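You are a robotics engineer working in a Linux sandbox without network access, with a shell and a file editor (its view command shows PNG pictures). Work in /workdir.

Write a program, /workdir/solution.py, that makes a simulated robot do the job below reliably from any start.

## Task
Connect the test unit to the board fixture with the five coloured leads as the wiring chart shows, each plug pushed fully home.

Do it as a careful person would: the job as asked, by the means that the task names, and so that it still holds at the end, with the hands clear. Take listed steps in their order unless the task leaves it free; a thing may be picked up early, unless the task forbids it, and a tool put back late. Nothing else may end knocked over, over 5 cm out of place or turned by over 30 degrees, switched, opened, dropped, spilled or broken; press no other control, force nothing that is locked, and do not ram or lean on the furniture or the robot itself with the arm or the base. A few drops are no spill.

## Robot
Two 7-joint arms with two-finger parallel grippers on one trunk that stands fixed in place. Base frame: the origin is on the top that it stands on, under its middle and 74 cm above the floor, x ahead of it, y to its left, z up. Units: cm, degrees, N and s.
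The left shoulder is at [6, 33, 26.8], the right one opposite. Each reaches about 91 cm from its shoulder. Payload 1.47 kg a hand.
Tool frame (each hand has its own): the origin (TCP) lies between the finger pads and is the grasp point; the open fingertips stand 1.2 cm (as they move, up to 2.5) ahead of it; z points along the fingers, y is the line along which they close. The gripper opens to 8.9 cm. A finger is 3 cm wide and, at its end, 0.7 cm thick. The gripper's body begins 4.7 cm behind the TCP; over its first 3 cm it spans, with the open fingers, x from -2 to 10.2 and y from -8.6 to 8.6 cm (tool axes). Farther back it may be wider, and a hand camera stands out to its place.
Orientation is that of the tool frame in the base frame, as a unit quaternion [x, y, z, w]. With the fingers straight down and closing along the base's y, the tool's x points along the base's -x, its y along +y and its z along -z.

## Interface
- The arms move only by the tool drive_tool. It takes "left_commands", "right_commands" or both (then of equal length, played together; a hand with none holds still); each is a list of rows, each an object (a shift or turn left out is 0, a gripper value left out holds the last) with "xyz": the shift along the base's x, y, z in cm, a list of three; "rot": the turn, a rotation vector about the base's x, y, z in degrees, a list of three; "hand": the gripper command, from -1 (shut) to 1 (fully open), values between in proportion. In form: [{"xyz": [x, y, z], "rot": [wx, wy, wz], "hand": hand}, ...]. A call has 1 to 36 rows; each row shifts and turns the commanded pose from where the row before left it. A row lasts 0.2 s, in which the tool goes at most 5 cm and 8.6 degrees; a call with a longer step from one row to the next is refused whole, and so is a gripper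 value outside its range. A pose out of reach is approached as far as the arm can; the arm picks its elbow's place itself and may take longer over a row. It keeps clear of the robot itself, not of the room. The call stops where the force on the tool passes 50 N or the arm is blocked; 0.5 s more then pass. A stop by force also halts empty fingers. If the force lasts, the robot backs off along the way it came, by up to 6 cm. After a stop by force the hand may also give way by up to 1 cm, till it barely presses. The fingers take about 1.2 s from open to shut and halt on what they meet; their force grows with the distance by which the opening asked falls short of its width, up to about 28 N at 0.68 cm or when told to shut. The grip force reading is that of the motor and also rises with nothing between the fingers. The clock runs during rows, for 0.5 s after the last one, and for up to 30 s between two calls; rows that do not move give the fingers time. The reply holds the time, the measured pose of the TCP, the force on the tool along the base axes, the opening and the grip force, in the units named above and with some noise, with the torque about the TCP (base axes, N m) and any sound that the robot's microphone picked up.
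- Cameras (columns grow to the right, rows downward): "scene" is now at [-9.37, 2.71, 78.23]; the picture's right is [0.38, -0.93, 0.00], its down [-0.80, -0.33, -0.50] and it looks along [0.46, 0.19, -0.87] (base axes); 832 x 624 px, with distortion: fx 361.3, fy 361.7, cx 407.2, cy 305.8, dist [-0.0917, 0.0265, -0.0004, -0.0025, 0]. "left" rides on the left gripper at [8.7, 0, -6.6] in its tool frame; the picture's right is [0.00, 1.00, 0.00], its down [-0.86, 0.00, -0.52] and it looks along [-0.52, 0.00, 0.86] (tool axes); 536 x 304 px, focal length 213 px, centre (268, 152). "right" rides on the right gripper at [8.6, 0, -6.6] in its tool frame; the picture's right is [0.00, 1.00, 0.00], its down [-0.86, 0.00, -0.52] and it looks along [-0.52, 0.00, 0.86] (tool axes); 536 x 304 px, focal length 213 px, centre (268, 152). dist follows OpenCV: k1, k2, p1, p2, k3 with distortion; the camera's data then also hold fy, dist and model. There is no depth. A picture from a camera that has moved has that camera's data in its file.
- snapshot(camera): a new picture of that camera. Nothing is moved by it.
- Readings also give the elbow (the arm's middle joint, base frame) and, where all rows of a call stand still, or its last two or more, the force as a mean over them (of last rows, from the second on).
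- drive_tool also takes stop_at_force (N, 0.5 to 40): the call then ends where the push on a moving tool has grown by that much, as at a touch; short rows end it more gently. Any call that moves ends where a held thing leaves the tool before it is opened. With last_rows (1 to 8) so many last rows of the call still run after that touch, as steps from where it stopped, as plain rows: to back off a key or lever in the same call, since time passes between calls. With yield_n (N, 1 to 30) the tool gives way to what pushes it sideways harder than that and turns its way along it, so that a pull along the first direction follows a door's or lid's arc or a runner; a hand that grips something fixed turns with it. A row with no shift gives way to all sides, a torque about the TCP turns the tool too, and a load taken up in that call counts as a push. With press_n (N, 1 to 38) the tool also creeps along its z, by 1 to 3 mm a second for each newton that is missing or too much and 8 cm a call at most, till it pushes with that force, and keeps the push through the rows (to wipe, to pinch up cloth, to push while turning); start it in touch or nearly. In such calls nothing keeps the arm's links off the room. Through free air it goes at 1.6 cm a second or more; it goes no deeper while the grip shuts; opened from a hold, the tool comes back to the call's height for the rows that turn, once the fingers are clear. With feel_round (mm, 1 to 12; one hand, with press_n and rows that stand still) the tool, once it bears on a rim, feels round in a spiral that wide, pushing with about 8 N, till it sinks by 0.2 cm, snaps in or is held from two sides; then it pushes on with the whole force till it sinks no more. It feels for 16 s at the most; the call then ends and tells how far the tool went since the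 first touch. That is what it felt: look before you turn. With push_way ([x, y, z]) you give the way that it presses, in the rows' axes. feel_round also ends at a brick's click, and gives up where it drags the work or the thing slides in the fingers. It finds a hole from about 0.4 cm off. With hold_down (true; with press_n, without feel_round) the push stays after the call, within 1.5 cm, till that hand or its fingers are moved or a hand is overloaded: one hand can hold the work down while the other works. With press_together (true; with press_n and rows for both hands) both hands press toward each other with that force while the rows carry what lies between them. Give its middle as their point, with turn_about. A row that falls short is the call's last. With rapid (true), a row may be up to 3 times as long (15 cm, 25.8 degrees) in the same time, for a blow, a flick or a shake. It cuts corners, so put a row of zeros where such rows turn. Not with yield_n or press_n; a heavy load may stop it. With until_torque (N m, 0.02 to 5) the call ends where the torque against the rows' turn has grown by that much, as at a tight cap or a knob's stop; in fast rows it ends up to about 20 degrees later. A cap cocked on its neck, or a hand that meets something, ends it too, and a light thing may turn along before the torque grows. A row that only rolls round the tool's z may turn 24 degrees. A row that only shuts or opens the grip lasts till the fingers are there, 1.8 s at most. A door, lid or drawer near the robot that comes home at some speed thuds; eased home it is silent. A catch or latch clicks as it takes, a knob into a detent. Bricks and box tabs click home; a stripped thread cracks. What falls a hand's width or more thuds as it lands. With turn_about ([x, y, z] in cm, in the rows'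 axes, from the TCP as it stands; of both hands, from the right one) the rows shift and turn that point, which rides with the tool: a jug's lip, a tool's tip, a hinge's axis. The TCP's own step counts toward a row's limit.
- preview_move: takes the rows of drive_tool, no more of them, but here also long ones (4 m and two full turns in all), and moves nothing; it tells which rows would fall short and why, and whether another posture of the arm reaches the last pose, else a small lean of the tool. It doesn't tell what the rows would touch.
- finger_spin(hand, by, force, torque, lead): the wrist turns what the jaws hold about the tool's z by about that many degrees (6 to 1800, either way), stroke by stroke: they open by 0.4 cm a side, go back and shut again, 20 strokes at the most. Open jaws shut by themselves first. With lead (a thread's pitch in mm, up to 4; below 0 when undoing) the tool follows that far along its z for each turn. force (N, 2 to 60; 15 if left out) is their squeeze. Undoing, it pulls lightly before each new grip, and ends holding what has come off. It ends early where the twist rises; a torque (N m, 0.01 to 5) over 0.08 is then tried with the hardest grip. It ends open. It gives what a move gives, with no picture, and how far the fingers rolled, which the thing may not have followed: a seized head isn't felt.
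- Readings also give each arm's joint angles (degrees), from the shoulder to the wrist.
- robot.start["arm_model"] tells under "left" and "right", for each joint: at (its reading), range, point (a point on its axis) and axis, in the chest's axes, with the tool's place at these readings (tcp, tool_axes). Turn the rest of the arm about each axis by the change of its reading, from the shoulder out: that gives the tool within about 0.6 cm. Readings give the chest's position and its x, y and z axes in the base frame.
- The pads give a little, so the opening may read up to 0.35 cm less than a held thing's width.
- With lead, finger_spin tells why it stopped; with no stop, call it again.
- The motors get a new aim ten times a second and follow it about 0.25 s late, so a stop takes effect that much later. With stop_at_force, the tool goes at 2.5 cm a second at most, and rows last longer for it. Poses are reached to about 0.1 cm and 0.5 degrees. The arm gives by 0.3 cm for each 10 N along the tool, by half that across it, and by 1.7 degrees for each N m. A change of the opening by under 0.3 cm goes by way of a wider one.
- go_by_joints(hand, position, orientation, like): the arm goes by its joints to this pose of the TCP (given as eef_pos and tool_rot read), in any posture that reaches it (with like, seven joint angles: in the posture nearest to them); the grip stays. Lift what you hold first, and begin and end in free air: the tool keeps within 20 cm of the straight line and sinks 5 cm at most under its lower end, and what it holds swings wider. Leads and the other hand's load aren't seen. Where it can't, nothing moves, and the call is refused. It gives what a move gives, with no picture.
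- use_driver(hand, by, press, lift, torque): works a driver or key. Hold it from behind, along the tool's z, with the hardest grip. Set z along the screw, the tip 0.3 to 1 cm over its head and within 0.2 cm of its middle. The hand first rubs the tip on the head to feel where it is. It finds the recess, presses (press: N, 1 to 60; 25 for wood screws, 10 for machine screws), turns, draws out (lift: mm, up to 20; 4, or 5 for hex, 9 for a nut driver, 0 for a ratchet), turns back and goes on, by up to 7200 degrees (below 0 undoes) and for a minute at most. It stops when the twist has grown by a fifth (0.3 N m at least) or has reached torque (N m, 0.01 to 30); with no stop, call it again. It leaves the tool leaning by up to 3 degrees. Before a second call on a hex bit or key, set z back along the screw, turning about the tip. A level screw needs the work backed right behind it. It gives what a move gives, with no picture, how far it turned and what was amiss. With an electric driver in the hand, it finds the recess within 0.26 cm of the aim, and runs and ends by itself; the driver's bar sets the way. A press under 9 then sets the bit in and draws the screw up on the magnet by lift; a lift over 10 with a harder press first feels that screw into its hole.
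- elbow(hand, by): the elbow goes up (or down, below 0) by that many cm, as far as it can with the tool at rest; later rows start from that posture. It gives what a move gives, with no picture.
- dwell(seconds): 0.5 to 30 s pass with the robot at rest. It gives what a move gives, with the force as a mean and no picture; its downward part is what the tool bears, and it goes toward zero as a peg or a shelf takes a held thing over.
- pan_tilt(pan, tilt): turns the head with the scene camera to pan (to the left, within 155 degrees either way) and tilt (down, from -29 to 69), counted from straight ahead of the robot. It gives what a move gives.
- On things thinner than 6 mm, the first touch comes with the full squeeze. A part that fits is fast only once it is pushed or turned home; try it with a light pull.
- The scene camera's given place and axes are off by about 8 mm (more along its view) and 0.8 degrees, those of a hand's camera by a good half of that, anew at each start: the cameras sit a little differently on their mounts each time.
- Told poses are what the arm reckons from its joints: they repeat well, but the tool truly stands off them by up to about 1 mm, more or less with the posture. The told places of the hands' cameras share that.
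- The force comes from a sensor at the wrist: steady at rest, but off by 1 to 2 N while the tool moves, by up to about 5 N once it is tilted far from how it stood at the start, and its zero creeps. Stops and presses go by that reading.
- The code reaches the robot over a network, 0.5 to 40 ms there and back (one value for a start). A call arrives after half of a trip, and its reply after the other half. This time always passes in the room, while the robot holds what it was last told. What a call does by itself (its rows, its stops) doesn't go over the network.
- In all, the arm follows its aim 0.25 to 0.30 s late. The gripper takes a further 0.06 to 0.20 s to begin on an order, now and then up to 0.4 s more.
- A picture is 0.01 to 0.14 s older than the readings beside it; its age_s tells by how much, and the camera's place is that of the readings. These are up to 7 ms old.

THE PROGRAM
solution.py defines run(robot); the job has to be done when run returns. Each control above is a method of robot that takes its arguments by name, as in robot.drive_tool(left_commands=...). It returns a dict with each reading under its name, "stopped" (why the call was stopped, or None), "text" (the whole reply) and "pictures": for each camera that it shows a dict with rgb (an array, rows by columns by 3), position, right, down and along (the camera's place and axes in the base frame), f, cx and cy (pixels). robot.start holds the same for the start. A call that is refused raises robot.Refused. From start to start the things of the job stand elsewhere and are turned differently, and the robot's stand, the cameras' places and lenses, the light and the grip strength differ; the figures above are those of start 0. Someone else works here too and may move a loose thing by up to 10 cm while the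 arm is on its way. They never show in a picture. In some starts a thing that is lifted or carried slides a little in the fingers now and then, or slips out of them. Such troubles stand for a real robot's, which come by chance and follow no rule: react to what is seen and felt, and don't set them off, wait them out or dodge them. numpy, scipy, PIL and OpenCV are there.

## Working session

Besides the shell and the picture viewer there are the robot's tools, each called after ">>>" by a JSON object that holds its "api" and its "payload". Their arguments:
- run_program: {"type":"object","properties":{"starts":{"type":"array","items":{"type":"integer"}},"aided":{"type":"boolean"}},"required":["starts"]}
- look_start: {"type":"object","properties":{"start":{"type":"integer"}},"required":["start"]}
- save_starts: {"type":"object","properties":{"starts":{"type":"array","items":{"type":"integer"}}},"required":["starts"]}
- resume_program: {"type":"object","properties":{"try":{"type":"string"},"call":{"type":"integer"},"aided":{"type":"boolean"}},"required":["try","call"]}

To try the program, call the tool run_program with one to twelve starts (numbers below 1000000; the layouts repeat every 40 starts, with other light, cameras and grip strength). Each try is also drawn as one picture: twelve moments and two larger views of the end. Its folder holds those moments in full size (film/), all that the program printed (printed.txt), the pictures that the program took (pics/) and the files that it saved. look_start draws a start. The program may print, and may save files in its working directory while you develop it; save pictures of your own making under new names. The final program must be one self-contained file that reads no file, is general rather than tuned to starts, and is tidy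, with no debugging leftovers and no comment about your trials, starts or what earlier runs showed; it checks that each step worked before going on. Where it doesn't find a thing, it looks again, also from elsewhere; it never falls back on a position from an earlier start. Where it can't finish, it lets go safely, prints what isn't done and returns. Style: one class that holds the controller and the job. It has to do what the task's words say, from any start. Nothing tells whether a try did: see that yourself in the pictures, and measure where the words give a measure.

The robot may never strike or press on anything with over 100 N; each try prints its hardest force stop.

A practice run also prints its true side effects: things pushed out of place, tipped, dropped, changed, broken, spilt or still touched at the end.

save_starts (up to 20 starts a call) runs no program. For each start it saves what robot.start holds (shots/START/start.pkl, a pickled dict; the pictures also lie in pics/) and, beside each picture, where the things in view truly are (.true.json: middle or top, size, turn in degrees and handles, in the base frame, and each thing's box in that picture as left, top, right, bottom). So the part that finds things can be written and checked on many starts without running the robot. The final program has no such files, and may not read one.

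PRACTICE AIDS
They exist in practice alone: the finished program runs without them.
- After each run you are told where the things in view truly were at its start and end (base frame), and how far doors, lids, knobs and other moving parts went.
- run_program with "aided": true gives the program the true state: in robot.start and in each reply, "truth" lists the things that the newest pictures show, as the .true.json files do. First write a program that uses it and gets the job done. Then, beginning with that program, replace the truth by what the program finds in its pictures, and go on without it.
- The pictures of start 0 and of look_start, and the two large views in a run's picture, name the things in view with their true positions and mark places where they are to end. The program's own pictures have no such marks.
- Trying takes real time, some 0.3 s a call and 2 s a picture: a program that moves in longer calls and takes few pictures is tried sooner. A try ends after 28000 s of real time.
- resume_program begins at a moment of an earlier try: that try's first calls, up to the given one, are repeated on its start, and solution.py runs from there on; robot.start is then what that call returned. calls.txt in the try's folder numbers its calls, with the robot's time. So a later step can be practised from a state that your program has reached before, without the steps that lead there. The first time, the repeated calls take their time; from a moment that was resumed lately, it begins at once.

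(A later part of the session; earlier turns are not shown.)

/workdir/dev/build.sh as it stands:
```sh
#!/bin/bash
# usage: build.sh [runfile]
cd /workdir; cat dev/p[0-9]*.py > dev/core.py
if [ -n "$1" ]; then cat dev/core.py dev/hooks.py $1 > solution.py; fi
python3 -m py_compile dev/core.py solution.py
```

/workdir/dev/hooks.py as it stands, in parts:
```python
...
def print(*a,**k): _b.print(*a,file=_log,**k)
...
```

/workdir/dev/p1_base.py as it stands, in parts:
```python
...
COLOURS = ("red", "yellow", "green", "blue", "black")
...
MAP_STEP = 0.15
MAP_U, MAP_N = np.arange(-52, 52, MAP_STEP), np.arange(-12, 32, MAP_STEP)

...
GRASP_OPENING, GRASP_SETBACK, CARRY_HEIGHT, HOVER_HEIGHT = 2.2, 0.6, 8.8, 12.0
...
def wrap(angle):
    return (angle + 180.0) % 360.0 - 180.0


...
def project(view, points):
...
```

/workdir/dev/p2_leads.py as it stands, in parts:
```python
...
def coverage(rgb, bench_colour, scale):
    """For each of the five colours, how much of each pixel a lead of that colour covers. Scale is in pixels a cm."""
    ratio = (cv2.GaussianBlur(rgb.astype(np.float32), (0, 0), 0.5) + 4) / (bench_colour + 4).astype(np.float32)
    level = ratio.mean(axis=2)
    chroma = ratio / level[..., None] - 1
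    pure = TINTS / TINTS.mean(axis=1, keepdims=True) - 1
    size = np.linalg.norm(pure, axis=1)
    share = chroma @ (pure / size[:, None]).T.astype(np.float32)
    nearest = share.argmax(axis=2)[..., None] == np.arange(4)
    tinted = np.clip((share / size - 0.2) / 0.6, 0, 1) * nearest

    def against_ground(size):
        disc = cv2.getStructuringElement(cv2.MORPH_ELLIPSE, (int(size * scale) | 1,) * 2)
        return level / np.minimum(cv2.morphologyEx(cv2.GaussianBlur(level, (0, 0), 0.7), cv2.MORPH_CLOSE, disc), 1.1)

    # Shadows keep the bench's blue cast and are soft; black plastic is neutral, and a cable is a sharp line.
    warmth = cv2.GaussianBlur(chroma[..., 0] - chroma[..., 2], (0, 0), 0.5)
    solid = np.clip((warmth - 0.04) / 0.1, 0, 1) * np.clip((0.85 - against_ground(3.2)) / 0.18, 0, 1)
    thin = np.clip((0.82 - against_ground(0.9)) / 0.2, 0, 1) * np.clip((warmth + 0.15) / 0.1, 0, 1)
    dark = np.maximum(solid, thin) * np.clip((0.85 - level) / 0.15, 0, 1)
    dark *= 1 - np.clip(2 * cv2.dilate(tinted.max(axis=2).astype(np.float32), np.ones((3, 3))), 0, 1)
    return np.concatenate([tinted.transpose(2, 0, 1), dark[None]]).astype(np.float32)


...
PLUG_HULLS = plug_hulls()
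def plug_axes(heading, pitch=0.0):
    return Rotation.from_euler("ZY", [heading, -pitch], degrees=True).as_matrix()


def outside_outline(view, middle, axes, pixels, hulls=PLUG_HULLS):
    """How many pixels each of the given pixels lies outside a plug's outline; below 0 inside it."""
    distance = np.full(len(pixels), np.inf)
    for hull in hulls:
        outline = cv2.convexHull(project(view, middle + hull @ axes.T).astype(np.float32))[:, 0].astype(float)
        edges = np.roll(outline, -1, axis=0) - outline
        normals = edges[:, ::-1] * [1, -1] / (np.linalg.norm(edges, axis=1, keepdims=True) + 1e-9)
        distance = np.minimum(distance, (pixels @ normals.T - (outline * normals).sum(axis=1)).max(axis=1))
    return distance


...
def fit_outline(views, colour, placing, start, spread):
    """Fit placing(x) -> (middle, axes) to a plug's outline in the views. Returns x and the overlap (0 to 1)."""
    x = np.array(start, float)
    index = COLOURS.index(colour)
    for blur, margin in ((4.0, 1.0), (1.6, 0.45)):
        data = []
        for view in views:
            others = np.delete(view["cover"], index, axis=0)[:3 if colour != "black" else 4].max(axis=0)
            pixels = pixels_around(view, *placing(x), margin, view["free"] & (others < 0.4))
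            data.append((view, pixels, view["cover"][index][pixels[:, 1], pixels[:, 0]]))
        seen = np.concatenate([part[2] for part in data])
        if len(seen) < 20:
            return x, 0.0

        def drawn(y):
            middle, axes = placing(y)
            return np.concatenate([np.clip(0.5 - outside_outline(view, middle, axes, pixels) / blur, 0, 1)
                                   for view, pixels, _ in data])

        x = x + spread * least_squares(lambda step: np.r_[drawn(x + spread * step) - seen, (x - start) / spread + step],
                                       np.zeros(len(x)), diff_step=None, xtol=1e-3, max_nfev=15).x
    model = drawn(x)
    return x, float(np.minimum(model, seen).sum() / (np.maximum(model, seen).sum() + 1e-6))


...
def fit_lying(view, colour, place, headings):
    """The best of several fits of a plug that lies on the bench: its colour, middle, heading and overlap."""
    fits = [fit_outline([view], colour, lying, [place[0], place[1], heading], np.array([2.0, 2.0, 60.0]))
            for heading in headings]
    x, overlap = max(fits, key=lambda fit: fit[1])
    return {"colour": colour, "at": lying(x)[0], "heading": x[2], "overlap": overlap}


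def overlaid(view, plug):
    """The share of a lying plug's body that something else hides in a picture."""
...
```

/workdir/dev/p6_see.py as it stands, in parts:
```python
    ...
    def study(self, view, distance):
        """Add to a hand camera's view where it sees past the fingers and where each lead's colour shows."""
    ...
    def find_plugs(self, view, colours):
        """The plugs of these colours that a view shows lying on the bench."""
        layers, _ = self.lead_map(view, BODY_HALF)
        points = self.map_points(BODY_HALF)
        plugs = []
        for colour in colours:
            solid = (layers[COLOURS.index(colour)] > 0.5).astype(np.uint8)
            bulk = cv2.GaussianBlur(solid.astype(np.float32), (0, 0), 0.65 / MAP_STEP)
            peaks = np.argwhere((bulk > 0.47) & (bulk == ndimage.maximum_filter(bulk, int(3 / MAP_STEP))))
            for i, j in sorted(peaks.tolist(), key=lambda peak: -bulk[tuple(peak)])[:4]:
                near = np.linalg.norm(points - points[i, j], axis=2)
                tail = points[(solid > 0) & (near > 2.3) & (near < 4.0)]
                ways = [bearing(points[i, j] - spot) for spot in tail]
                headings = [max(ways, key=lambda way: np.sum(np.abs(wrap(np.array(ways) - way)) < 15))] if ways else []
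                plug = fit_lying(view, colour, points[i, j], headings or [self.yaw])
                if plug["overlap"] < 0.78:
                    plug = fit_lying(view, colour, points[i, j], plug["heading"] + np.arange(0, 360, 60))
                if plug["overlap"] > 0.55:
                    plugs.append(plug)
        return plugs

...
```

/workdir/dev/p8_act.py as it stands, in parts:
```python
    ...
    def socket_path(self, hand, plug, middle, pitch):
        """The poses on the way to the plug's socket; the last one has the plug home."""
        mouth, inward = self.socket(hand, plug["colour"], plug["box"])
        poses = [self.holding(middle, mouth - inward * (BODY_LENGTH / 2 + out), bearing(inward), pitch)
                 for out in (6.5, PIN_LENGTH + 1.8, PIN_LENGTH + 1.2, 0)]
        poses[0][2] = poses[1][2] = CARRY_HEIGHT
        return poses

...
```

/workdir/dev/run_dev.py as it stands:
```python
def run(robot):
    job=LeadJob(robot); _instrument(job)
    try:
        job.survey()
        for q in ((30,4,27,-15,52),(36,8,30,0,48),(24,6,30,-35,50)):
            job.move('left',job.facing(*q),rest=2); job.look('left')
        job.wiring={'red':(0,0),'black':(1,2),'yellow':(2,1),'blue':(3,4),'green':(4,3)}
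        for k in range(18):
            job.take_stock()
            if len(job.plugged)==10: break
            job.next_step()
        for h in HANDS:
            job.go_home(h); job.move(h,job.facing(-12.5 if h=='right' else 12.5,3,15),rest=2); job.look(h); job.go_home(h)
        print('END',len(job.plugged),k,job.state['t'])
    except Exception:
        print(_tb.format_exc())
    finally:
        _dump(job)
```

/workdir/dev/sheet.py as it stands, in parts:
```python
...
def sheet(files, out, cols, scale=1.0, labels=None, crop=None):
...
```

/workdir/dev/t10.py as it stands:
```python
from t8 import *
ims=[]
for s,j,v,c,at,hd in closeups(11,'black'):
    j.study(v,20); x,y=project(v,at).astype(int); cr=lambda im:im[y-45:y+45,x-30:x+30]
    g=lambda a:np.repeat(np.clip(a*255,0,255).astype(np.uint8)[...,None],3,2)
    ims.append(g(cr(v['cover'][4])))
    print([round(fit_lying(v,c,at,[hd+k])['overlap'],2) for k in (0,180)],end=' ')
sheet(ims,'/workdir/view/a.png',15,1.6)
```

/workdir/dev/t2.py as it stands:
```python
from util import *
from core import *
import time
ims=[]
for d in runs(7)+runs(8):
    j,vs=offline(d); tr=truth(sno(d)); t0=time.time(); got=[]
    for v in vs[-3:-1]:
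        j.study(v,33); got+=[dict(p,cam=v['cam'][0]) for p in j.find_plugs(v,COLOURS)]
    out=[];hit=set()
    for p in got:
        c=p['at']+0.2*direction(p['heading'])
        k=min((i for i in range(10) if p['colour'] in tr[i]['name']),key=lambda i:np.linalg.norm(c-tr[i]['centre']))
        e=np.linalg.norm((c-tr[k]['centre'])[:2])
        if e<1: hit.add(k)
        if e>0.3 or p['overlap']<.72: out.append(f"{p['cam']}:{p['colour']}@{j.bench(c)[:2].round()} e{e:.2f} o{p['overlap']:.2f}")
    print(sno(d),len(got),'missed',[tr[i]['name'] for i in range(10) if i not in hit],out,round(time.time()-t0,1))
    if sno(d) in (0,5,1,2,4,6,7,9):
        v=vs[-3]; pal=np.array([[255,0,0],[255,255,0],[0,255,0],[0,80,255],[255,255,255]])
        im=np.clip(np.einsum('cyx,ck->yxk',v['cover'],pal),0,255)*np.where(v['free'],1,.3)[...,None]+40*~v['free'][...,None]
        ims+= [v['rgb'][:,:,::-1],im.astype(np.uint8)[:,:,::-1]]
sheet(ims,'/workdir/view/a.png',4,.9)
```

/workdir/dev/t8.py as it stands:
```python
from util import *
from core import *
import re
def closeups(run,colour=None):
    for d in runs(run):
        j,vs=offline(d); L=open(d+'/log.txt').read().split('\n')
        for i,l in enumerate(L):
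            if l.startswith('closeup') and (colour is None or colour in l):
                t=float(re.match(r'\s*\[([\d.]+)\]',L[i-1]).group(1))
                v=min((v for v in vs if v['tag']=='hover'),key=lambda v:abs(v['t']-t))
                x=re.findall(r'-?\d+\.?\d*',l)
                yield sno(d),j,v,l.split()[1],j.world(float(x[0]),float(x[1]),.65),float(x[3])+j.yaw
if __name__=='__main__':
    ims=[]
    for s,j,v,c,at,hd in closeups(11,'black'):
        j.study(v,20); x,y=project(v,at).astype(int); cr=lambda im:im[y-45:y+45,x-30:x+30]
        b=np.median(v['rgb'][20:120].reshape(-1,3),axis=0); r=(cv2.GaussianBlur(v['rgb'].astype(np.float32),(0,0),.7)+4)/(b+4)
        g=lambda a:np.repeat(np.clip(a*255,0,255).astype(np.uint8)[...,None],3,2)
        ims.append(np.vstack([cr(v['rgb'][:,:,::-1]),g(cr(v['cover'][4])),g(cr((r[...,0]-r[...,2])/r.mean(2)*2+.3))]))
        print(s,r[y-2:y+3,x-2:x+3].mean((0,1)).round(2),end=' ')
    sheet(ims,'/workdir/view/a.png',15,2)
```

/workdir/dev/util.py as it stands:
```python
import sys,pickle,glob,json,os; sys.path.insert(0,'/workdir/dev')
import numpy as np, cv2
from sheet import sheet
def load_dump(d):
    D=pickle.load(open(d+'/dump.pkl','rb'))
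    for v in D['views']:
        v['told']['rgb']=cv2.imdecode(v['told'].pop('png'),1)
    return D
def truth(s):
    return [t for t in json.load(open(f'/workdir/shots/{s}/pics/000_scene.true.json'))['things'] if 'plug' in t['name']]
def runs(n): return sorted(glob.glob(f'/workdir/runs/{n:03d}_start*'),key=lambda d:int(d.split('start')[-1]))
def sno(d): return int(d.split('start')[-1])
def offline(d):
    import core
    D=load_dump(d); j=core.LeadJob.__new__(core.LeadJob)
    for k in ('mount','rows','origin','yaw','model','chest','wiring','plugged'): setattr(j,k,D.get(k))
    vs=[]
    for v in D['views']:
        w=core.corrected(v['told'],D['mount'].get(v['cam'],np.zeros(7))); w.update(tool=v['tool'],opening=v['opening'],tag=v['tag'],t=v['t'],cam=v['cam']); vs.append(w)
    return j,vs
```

View /workdir/view/a.png

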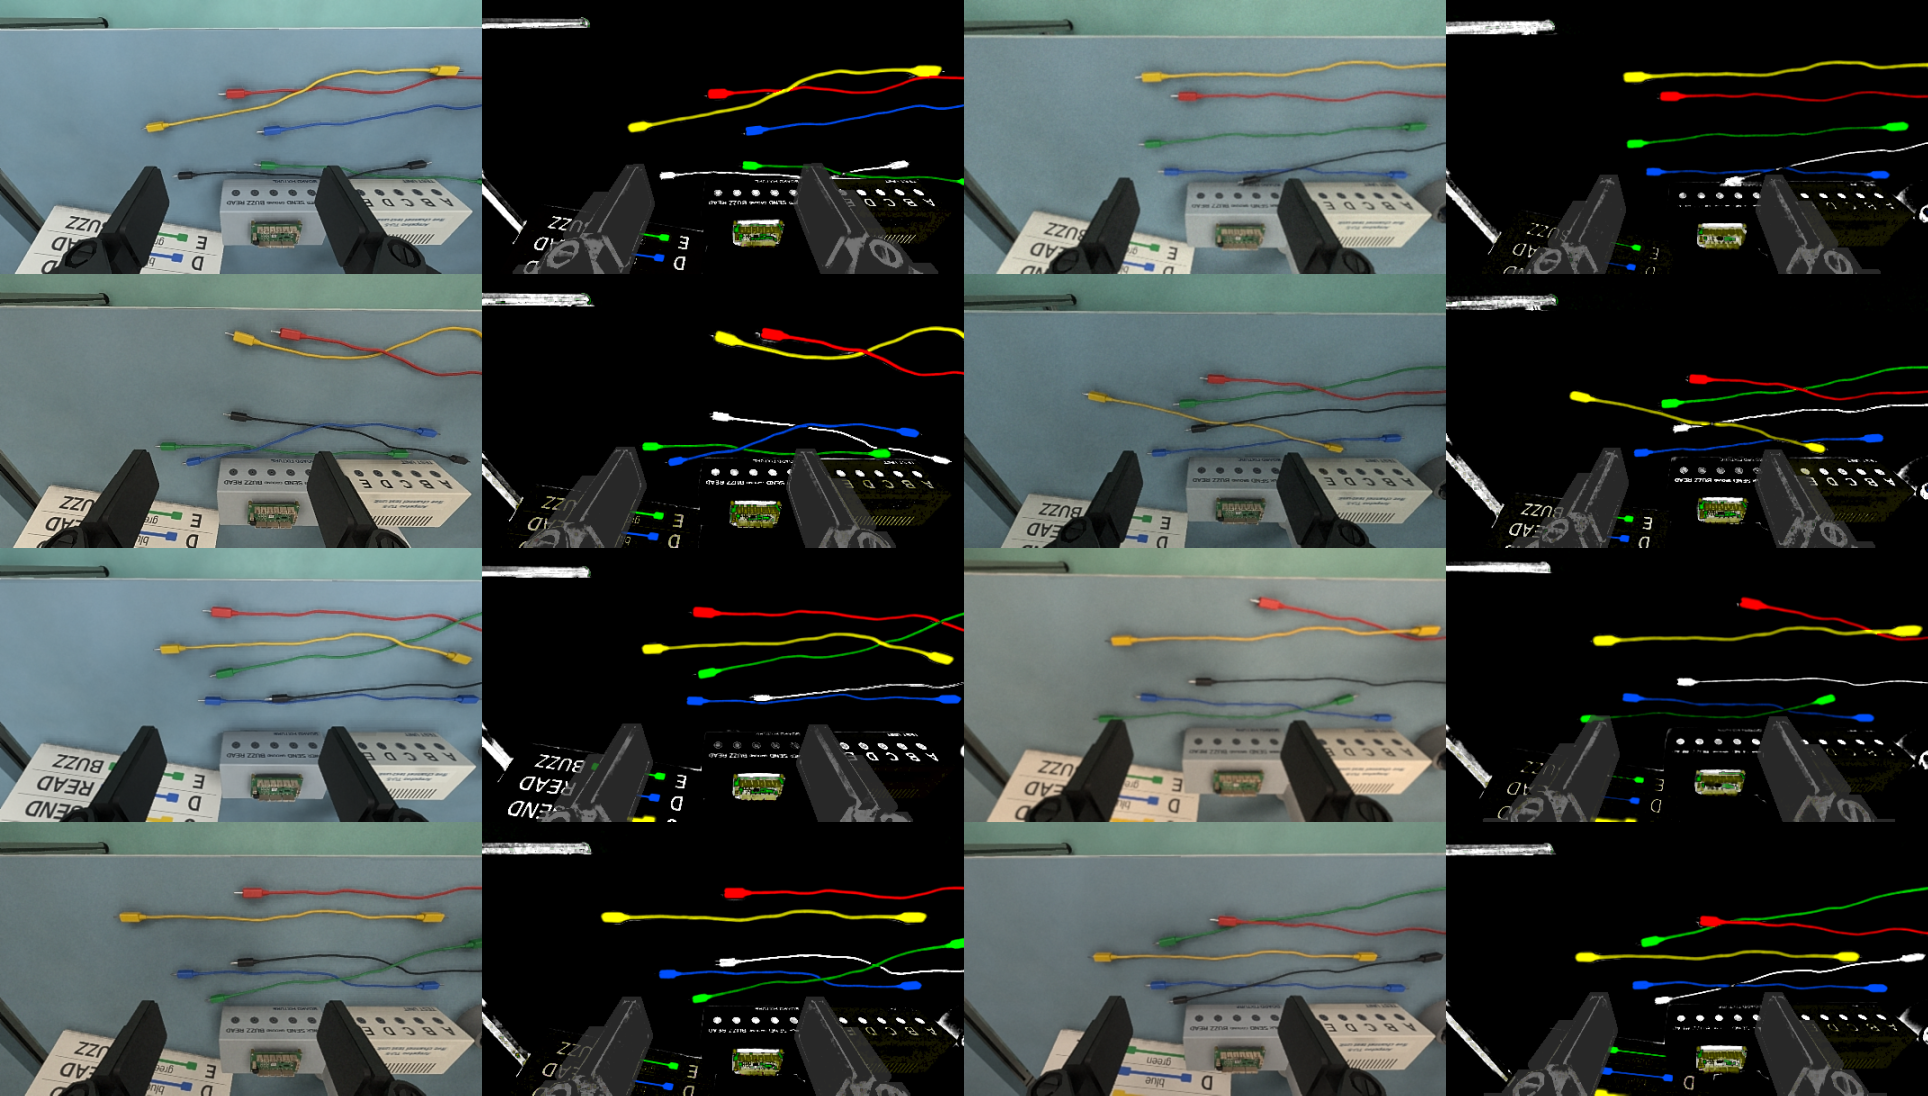

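```bash
cd /workdir/dev; ./build.sh; python3 t8.py; echo; cp ../view/a.png ../view/b.png; python3 t10.py
```

```text
0 [0.39 0.34 0.33] 0 [0.64 0.54 0.5 ] 0 [0.4  0.34 0.33] 0 [0.46 0.4  0.38] 0 [0.46 0.4  0.37] 0 [0.45 0.39 0.36] 4 [0.48 0.41 0.39] 4 [0.39 0.35 0.35] 5 [0.62 0.52 0.49] 5 [0.58 0.5  0.48] 5 [0.62 0.53 0.51] 5 [0.39 0.34 0.33] 5 [0.51 0.44 0.41] 12 [0.39 0.35 0.34] 12 [0.32 0.27 0.27] 
[0.64, 0.62] [0.69, 0.67] [0.79, 0.71] [0.57, 0.6] [0.56, 0.59] [0.74, 0.7] [0.72, 0.67] [0.76, 0.71] [0.81, 0.7] [0.6, 0.61] [0.6, 0.65] [0.8, 0.74] [0.52, 0.52] [0.79, 0.68] [0.71, 0.66] 
```

View /workdir/view/b.png

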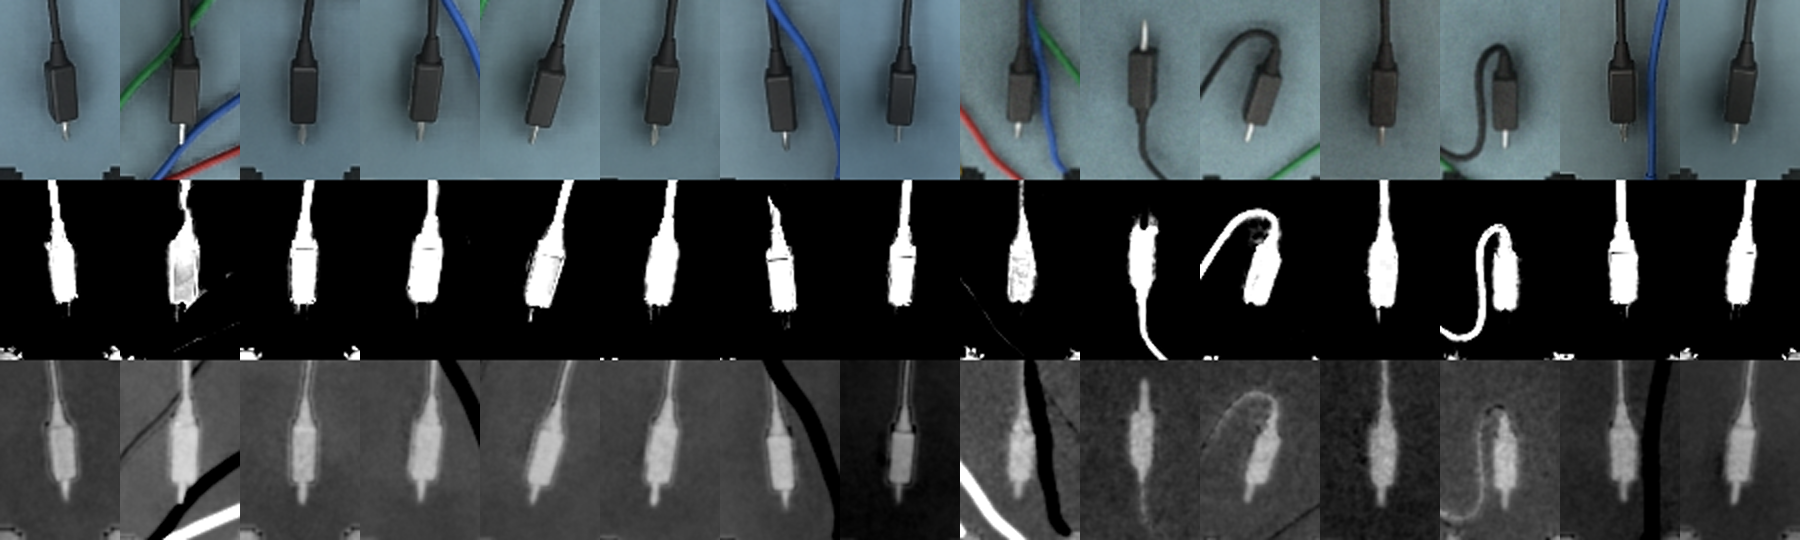

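```bash
cd /workdir/dev; python3 - <<'E'
s=open('p2_leads.py').read()
a=s.index("    def against_ground(size):"); b=s.index("    return np.concatenate([tinted.transpose")
new='''    def disc(size):
        return cv2.getStructuringElement(cv2.MORPH_ELLIPSE, (int(size * scale) | 1,) * 2)

    def against_ground(size):
        return level / np.minimum(cv2.morphologyEx(cv2.GaussianBlur(level, (0, 0), 0.7), cv2.MORPH_CLOSE, disc(size)), 1.1)

    # Shadows keep the bench's blue cast and are soft; black plastic is neutral, and a cable is a sharp line.
    coloured = np.clip(2 * cv2.dilate(tinted.max(axis=2).astype(np.float32), np.ones((3, 3))), 0, 1)
    warmth = cv2.GaussianBlur(chroma[..., 0] - chroma[..., 2], (0, 0), 0.5)
    plain = ((coloured < 0.1) & (np.abs(level - 1) < 0.3) & (np.abs(warmth) < 0.14)).astype(np.float32)
    window = (int(5 * scale),) * 2
    warmth -= cv2.blur(warmth * plain, window) / (cv2.blur(plain, window) + 0.02)
    solid = np.clip((warmth - 0.05) / 0.1, 0, 1) * np.clip((0.88 - against_ground(3.2)) / 0.15, 0, 1) * (1 - coloured)
    thin = np.clip((0.82 - against_ground(0.9)) / 0.2, 0, 1) * np.clip((warmth + 0.15) / 0.1, 0, 1) * (1 - coloured)
    bulky = cv2.dilate(cv2.erode((solid > 0.5).astype(np.uint8), disc(0.7)), disc(2.2))
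    dark = np.maximum(solid, thin * (1 - bulky) * np.clip((0.85 - level) / 0.15, 0, 1))
'''
s=s[:a]+new+s[b:]
open('p2_leads.py','w').write(s)
E
./build.sh; python3 t10.py; echo; python3 t8.py >/dev/null; cp ../view/a.png ../view/b.png; python3 t2.py
```

```text
[0.62, 0.62] [0.76, 0.7] [0.71, 0.65] [0.54, 0.59] [0.52, 0.55] [0.7, 0.69] [0.64, 0.62] [0.66, 0.63] [0.78, 0.69] [0.59, 0.57] [0.54, 0.58] [0.76, 0.72] [0.53, 0.54] [0.74, 0.66] [0.66, 0.67] 
0 12 missed ['black plug', 'black plug'] ['r:red@[19. 19.] e1.62 o0.67'] 1.6
5 14 missed [] ['l:black@[9. 1.] e0.94 o0.64', 'r:black@[9. 1.] e0.49 o0.63', 'r:black@[-37.  12.] e0.22 o0.62'] 1.2
10 16 missed [] ['l:green@[27. 13.] e0.31 o0.80', 'l:blue@[22.  8.] e0.32 o0.81', 'l:black@[12. 12.] e0.15 o0.62', 'r:yellow@[15. 24.] e1.30 o0.77', 'r:black@[-36.   6.] e0.35 o0.57', 'r:black@[12. 12.] e0.23 o0.57'] 1.2
1 16 missed [] ['l:black@[19. 11.] e0.07 o0.64', 'l:black@[-28.   1.] e0.13 o0.60', 'r:yellow@[17. 25.] e1.80 o0.56', 'r:blue@[29. -0.] e0.45 o0.80', 'r:black@[19. 11.] e0.14 o0.56'] 1.2
2 15 missed [] ['r:green@[22. 14.] e1.04 o0.73', 'r:black@[-27.  14.] e0.10 o0.59', 'r:black@[21.  8.] e0.30 o0.64'] 1.4
3 12 missed ['black plug'] ['l:blue@[20.  7.] e0.30 o0.78', 'l:blue@[-27.   6.] e0.91 o0.80', 'r:blue@[20.  7.] e0.44 o0.81', 'r:black@[-37.   8.] e0.14 o0.64'] 1.2
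4 13 missed ['black plug', 'black plug'] ['l:black@[-25.  -7.] e23.82 o0.60', 'r:green@[22. 14.] e0.41 o0.81'] 1.3
6 13 missed ['green plug'] ['l:black@[19. 12.] e0.16 o0.65', 'r:blue@[-18.   3.] e0.35 o0.78', 'r:black@[-29.  12.] e0.26 o0.59'] 1.0
7 16 missed [] ['l:yellow@[-11.  20.] e0.30 o0.77', 'l:green@[-21.  15.] e1.63 o0.68', 'l:black@[18. 11.] e0.25 o0.63', 'r:red@[17. 24.] e0.90 o0.76', 'r:green@[24.  3.] e0.12 o0.72', 'r:black@[-30.  10.] e0.12 o0.58', 'r:black@[19. 11.] e0.22 o0.63'] 1.3
8 15 missed [] ['l:black@[13.  1.] e0.66 o0.57', 'r:blue@[28.  4.] e1.09 o0.70', 'r:black@[13.  1.] e0.74 o0.66', 'r:black@[-34.  16.] e0.26 o0.67'] 1.1
9 16 missed [] ['l:black@[24.  2.] e0.24 o0.62', 'l:black@[-23.  12.] e0.18 o0.60', 'r:blue@[27.  6.] e1.17 o0.75', 'r:black@[-23.  12.] e0.29 o0.66', 'r:black@[25.  1.] e0.36 o0.62'] 0.9
11 13 missed ['black plug'] ['r:red@[21. 19.] e0.62 o0.72', 'r:blue@[29.  1.] e0.41 o0.82', 'r:black@[-34.  19.] e0.48 o0.58'] 1.1
12 13 missed ['black plug'] ['l:black@[19.  9.] e0.16 o0.57'] 1.0
13 11 missed ['black plug', 'black plug'] ['l:yellow@[-15.  24.] e0.33 o0.80', 'r:red@[15. 26.] e1.19 o0.77', 'r:blue@[-20.  13.] e0.31 o0.81'] 1.0
14 14 missed ['black plug'] ['l:black@[17. 11.] e0.09 o0.56', 'r:green@[-13.  13.] e0.31 o0.82', 'r:blue@[28.  7.] e0.80 o0.76'] 0.9
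```

View /workdir/view/b.png

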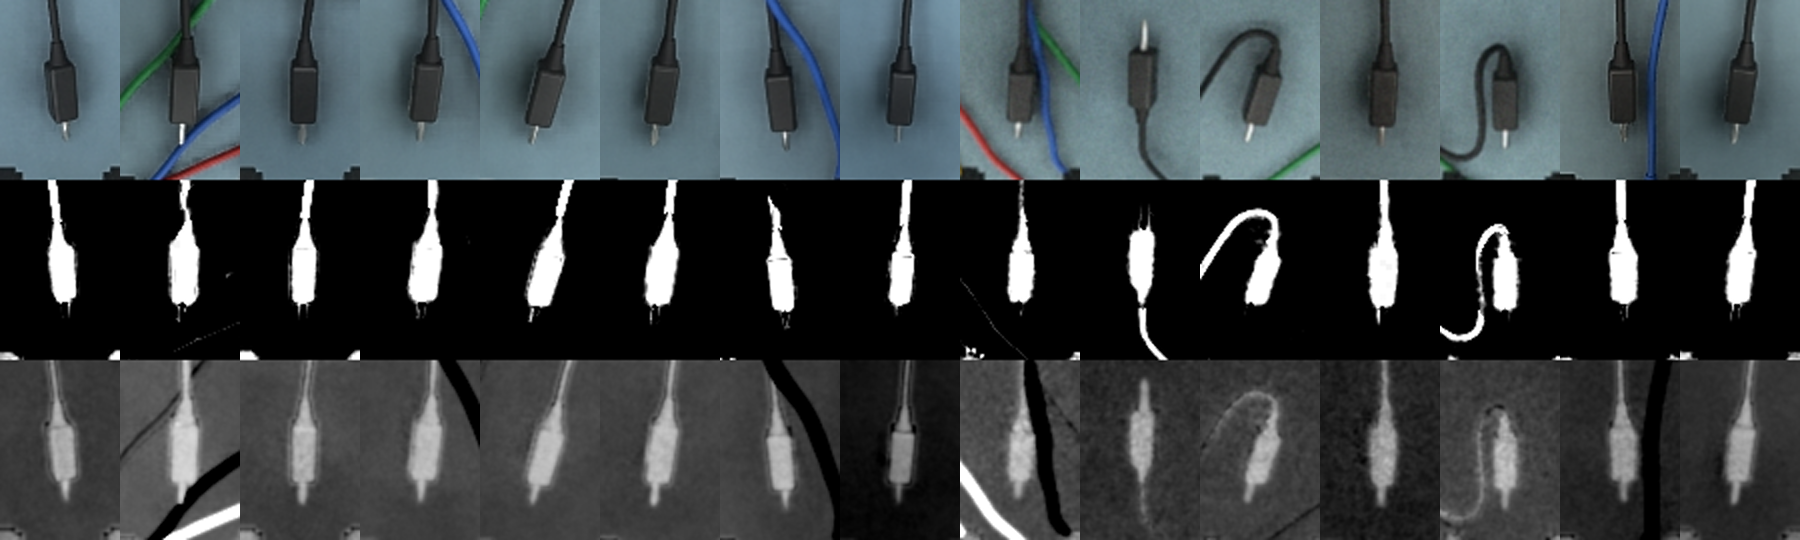

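```bash
cd /workdir/dev; cat > t11.py <<'E'
from t8 import *
ims=[]
col=sys.argv[2] if len(sys.argv)>2 else 'black'
for s,j,v,c,at,hd in list(closeups(int(sys.argv[1]),col))[:12]:
    j.study(v,20); x,y=project(v,at).astype(int); k=5
    p=fit_lying(v,c,at,[hd])
    g=lambda a:np.repeat(np.clip(a*255,0,255).astype(np.uint8)[...,None],3,2)
    out=[]
    for im in (v['rgb'][:,:,::-1],g(v['cover'][COLOURS.index(c)])):
        im=cv2.resize(im[y-40:y+30,x-16:x+16],None,fx=k,fy=k,interpolation=cv2.INTER_NEAREST)
        for h in PLUG_HULLS:
            q=(project(v,p['at']+h@plug_axes(p['heading']).T)-[x-16,y-40]+.5)*k
            cv2.polylines(im,[cv2.convexHull(q.astype(np.int32))],True,(0,0,255),1)
        out.append(im)
    ims.append(np.vstack(out)); print(round(p['overlap'],2),end=' ')
sheet(ims,'/workdir/view/a.png',12,1)
E
python3 t11.py 11
```

```text
0.62 0.76 0.71 0.54 0.52 0.7 0.64 0.66 0.78 0.59 0.54 0.76 
```

View /workdir/view/a.png

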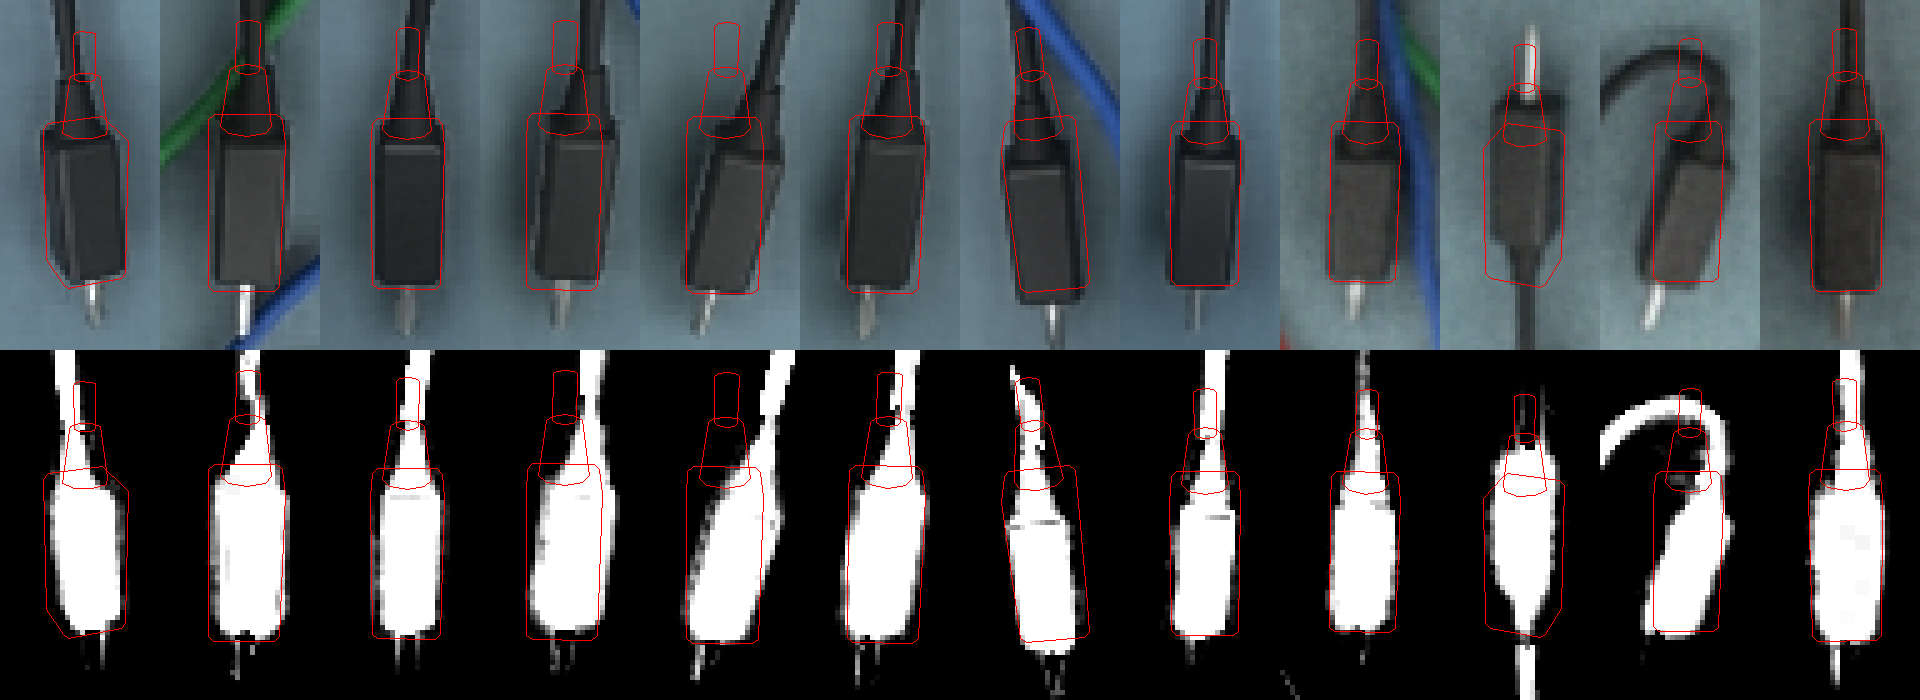

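```bash
cd /workdir/dev; python3 - <<'E'
s=open('p2_leads.py').read()
s=s.replace('''        outline = cv2.convexHull(project(view, middle + hull @ axes.T).astype(np.float32))[:, 0].astype(float)
''','''        corners = project(view, middle + hull @ axes.T)
        outline = corners[cv2.convexHull(corners.astype(np.float32), returnPoints=False)[:, 0]]
''')
s=s.replace("np.zeros(len(x)), diff_step=None, xtol=1e-3, max_nfev=15).x","np.zeros(len(x)), xtol=1e-3, ftol=1e-4, max_nfev=15).x")
open('p2_leads.py','w').write(s)
E
./build.sh; python3 t10.py; echo; python3 t2.py; python3 t11.py 11
```

```text
[0.71, 0.65] [0.81, 0.78] [0.73, 0.67] [0.8, 0.75] [0.74, 0.7] [0.79, 0.74] [0.7, 0.63] [0.7, 0.64] [0.78, 0.72] [0.64, 0.69] [0.71, 0.63] [0.82, 0.75] [0.73, 0.65] [0.81, 0.75] [0.76, 0.71] 
0 14 missed ['black plug', 'black plug'] ['r:blue@[13. 12.] e0.38 o0.87', 'r:black@[32.  1.] e1.28 o0.69'] 2.8
5 15 missed [] ['l:black@[9. 1.] e1.16 o0.67', 'l:black@[-41. -12.] e24.67 o0.70', 'r:black@[9. 1.] e0.47 o0.68', 'r:black@[-38.  12.] e0.24 o0.65'] 2.1
10 17 missed [] ['l:black@[-39. -10.] e16.04 o0.61', 'l:black@[12. 12.] e0.13 o0.63', 'r:yellow@[16. 24.] e0.50 o0.87', 'r:blue@[22.  8.] e0.31 o0.88', 'r:black@[-36.   6.] e0.20 o0.66', 'r:black@[12. 12.] e0.38 o0.67'] 2.1
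1 16 missed [] ['l:black@[19. 11.] e0.03 o0.65', 'l:black@[-27.   1.] e0.46 o0.65', 'r:yellow@[18. 25.] e0.32 o0.81', 'r:blue@[28. -0.] e0.56 o0.82', 'r:black@[19. 11.] e0.40 o0.62'] 2.3
2 17 missed [] ['l:black@[-40. -12.] e28.85 o0.76', 'l:black@[20.  9.] e1.46 o0.57', 'r:black@[-27.  14.] e0.16 o0.62', 'r:black@[20.  8.] e0.47 o0.70'] 1.9
3 13 missed ['black plug'] ['l:black@[-41. -11.] e19.92 o0.82', 'r:blue@[20.  7.] e0.38 o0.87'] 3.0
4 14 missed ['black plug', 'black plug'] ['l:black@[-25.  -7.] e23.77 o0.62', 'r:black@[-48. -10.] e26.81 o0.71'] 3.7
6 16 missed [] ['l:black@[19. 12.] e0.03 o0.65', 'l:black@[-41. -11.] e26.18 o0.59', 'r:black@[-29.  12.] e0.24 o0.61', 'r:black@[19. 12.] e0.44 o0.63'] 2.0
7 16 missed [] ['l:black@[18. 11.] e0.17 o0.67', 'r:black@[-29.  10.] e0.24 o0.60'] 2.3
8 15 missed [] ['l:black@[12.  1.] e0.79 o0.68', 'r:black@[12.  1.] e0.28 o0.71', 'r:black@[-34.  16.] e0.20 o0.71'] 1.8
9 17 missed [] ['l:black@[24.  2.] e0.25 o0.63', 'l:black@[-40. -11.] e29.20 o0.73', 'r:black@[-23.  12.] e0.21 o0.68', 'r:black@[24.  2.] e0.34 o0.64'] 2.0
11 14 missed [] ['l:black@[13.  9.] e0.09 o0.57', 'r:red@[21. 20.] e0.41 o0.81', 'r:green@[-19.  17.] e0.30 o0.88', 'r:blue@[29.  1.] e0.51 o0.84', 'r:black@[-34.  19.] e0.46 o0.61'] 1.5
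12 15 missed ['black plug'] ['l:black@[20.  9.] e0.48 o0.65', 'l:black@[-41. -12.] e25.95 o0.68', 'r:black@[20.  9.] e0.54 o0.66'] 1.6
13 11 missed ['black plug', 'black plug'] [] 1.6
14 16 missed ['black plug'] ['l:black@[-41. -12.] e23.83 o0.78', 'l:black@[17. 11.] e0.14 o0.58', 'r:black@[17. 11.] e0.35 o0.68'] 1.8
0.71 0.81 0.73 0.8 0.74 0.79 0.7 0.7 0.78 0.64 0.71 0.82 
```

View /workdir/view/a.png

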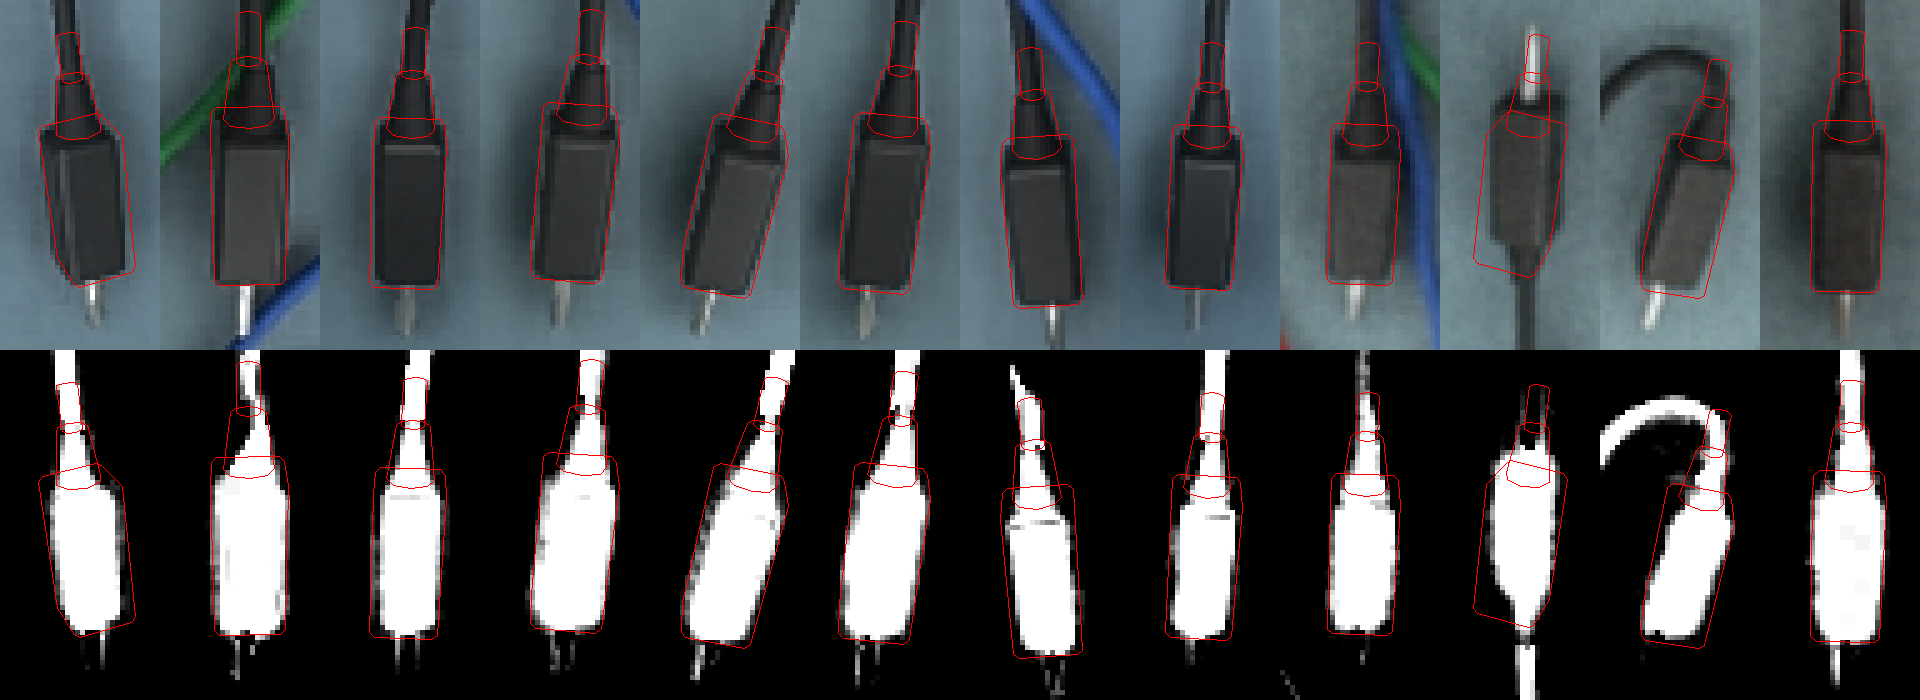

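```bash
cd /workdir/dev; python3 - <<'E'
s=open('p2_leads.py').read()
s=s.replace('''    solid = np.clip((warmth - 0.05) / 0.1, 0, 1) * np.clip((0.88 - against_ground(3.2)) / 0.15, 0, 1) * (1 - coloured)
''','''    shade = against_ground(3.2)
    solid = np.clip(14 * warmth + 5 * (0.6 - shade), 0, 1) * np.clip((0.9 - shade) / 0.15, 0, 1) * (1 - coloured)
''')
open('p2_leads.py','w').write(s)
s=open('p1_base.py').read()
s=s.replace("np.arange(-12, 32, MAP_STEP)","np.arange(-5, 32, MAP_STEP)")
open('p1_base.py','w').write(s)
E
./build.sh; python3 t10.py; echo; python3 t2.py; python3 t11.py 11
```

```text
[0.87, 0.76] [0.8, 0.78] [0.88, 0.78] [0.85, 0.75] [0.85, 0.76] [0.87, 0.77] [0.88, 0.74] [0.87, 0.76] [0.86, 0.76] [0.73, 0.84] [0.83, 0.75] [0.82, 0.74] [0.8, 0.72] [0.82, 0.73] [0.85, 0.75] 
0 18 missed [] ['r:blue@[13. 12.] e0.38 o0.87', 'r:black@[26. -5.] e7.84 o0.62'] 2.1
5 14 missed [] ['l:black@[9. 1.] e0.41 o0.72', 'r:black@[8. 1.] e1.26 o0.73'] 1.1
10 16 missed [] ['r:yellow@[16. 24.] e0.50 o0.87', 'r:blue@[22.  8.] e0.31 o0.88'] 0.8
1 17 missed [] ['r:yellow@[18. 25.] e0.32 o0.81', 'r:blue@[28. -0.] e0.56 o0.82', 'r:black@[19. 11.] e0.33 o0.84'] 1.4
2 16 missed [] [] 1.3
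3 14 missed [] ['l:black@[11.  8.] e0.18 o0.71', 'r:blue@[20.  7.] e0.38 o0.87'] 2.1
4 15 missed [] ['l:black@[12.  9.] e0.15 o0.72', 'r:black@[11.  9.] e0.97 o0.65'] 2.6
6 15 missed [] [] 1.3
7 16 missed [] [] 1.5
8 15 missed [] ['l:black@[13.  1.] e0.59 o0.78'] 1.5
9 17 missed [] ['r:black@[24.  2.] e0.39 o0.83', 'r:black@[26. -5.] e6.88 o0.59'] 1.6
11 15 missed [] ['r:red@[21. 20.] e0.41 o0.81', 'r:green@[-19.  17.] e0.31 o0.88', 'r:blue@[29.  1.] e0.51 o0.84', 'r:black@[-34.  19.] e0.40 o0.82', 'r:black@[13.  9.] e0.37 o0.78'] 1.5
12 15 missed [] [] 1.4
13 14 missed [] ['r:black@[15. 12.] e0.52 o0.76'] 1.9
14 16 missed [] [] 1.1
0.87 0.8 0.88 0.85 0.85 0.87 0.88 0.87 0.86 0.73 0.83 0.82 
```

View /workdir/view/a.png

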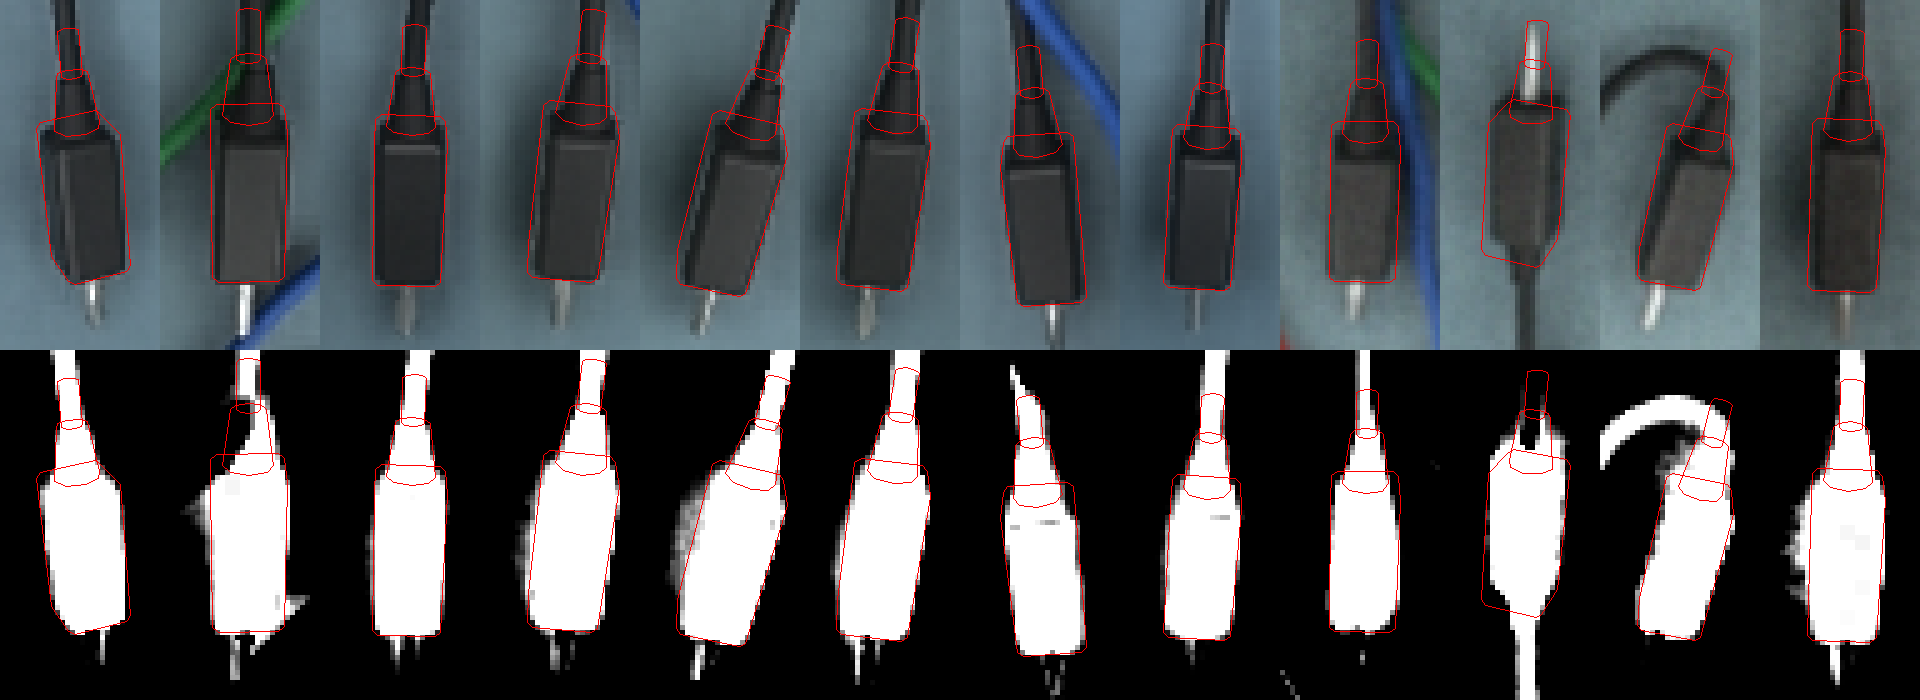

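```bash
cd /workdir/dev; sed -i 's/if plug\["overlap"\] < 0.78:/if plug["overlap"] < 0.82:/' p6_see.py
python3 - <<'E'
s=open('p8_act.py').read()
s=s.replace('''        poses[0][2] = poses[1][2] = CARRY_HEIGHT
''','''        poses[0][2] = poses[1][2] = CARRY_HEIGHT
''')
open('p8_act.py','w').write(s)
E
./build.sh dev/run_dev.py; cat > t12.py <<'E'
from t8 import *
for s,j,v,c,at,hd in closeups(11):
    if c=='black': continue
    j.study(v,20)
    ps=[fit_lying(v,c,at,[hd+k]) for k in (0,180)]
    print(c[0],[round(p['overlap'],2) for p in ps],round(wrap(ps[0]['heading']-hd)),round(overlaid(v,ps[0]),2),end=' | ')
E
python3 t12.py
```

```text
g [0.89, 0.76] -1 0.0 | b [0.9, 0.76] 1 0.0 | b [0.9, 0.76] -6 0.0 | b [0.9, 0.76] 4 0.0 | g [0.89, 0.76] 2 0.0 | y [0.88, 0.77] -2 0.0 | y [0.9, 0.77] -1 0.0 | g [0.81, 0.69] -1 0.0 | g [0.9, 0.76] 0 0.0 | g [0.88, 0.76] -6 0.0 | g [0.88, 0.75] -2 0.0 | g [0.88, 0.75] -6 0.0 | g [0.87, 0.75] -3 0.0 | g [0.88, 0.76] -6 0.0 | g [0.88, 0.75] -1 0.0 | g [0.88, 0.75] -5 0.0 | g [0.88, 0.75] -3 0.0 | g [0.88, 0.76] -4 0.0 | g [0.88, 0.75] -3 0.0 | g [0.88, 0.76] -4 0.0 | g [0.88, 0.76] -3 0.0 | g [0.88, 0.76] -5 0.0 | g [0.89, 0.75] -3 0.0 | g [0.88, 0.75] -6 0.0 | b [0.89, 0.77] 6 0.0 | b [0.91, 0.77] -2 0.0 | g [0.78, 0.7] -2 0.01 | g [0.88, 0.75] 5 0.0 | b [0.88, 0.74] 3 0.0 | r [0.86, 0.78] -2 0.0 | y [0.88, 0.76] -2 0.0 | r [0.9, 0.77] -4 0.0 | y [0.88, 0.77] -1 0.0 | y [0.89, 0.77] -5 0.0 | y [0.88, 0.76] -5 0.0 | b [0.89, 0.76] -2 0.0 | r [0.91, 0.77] 5 0.0 | b [0.9, 0.77] 0 0.0 | g [0.87, 0.75] -1 0.0 | g [0.89, 0.75] -2 0.0 | r [0.91, 0.77] -4 0.0 | y [0.89, 0.77] -2 0.0 | 
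```

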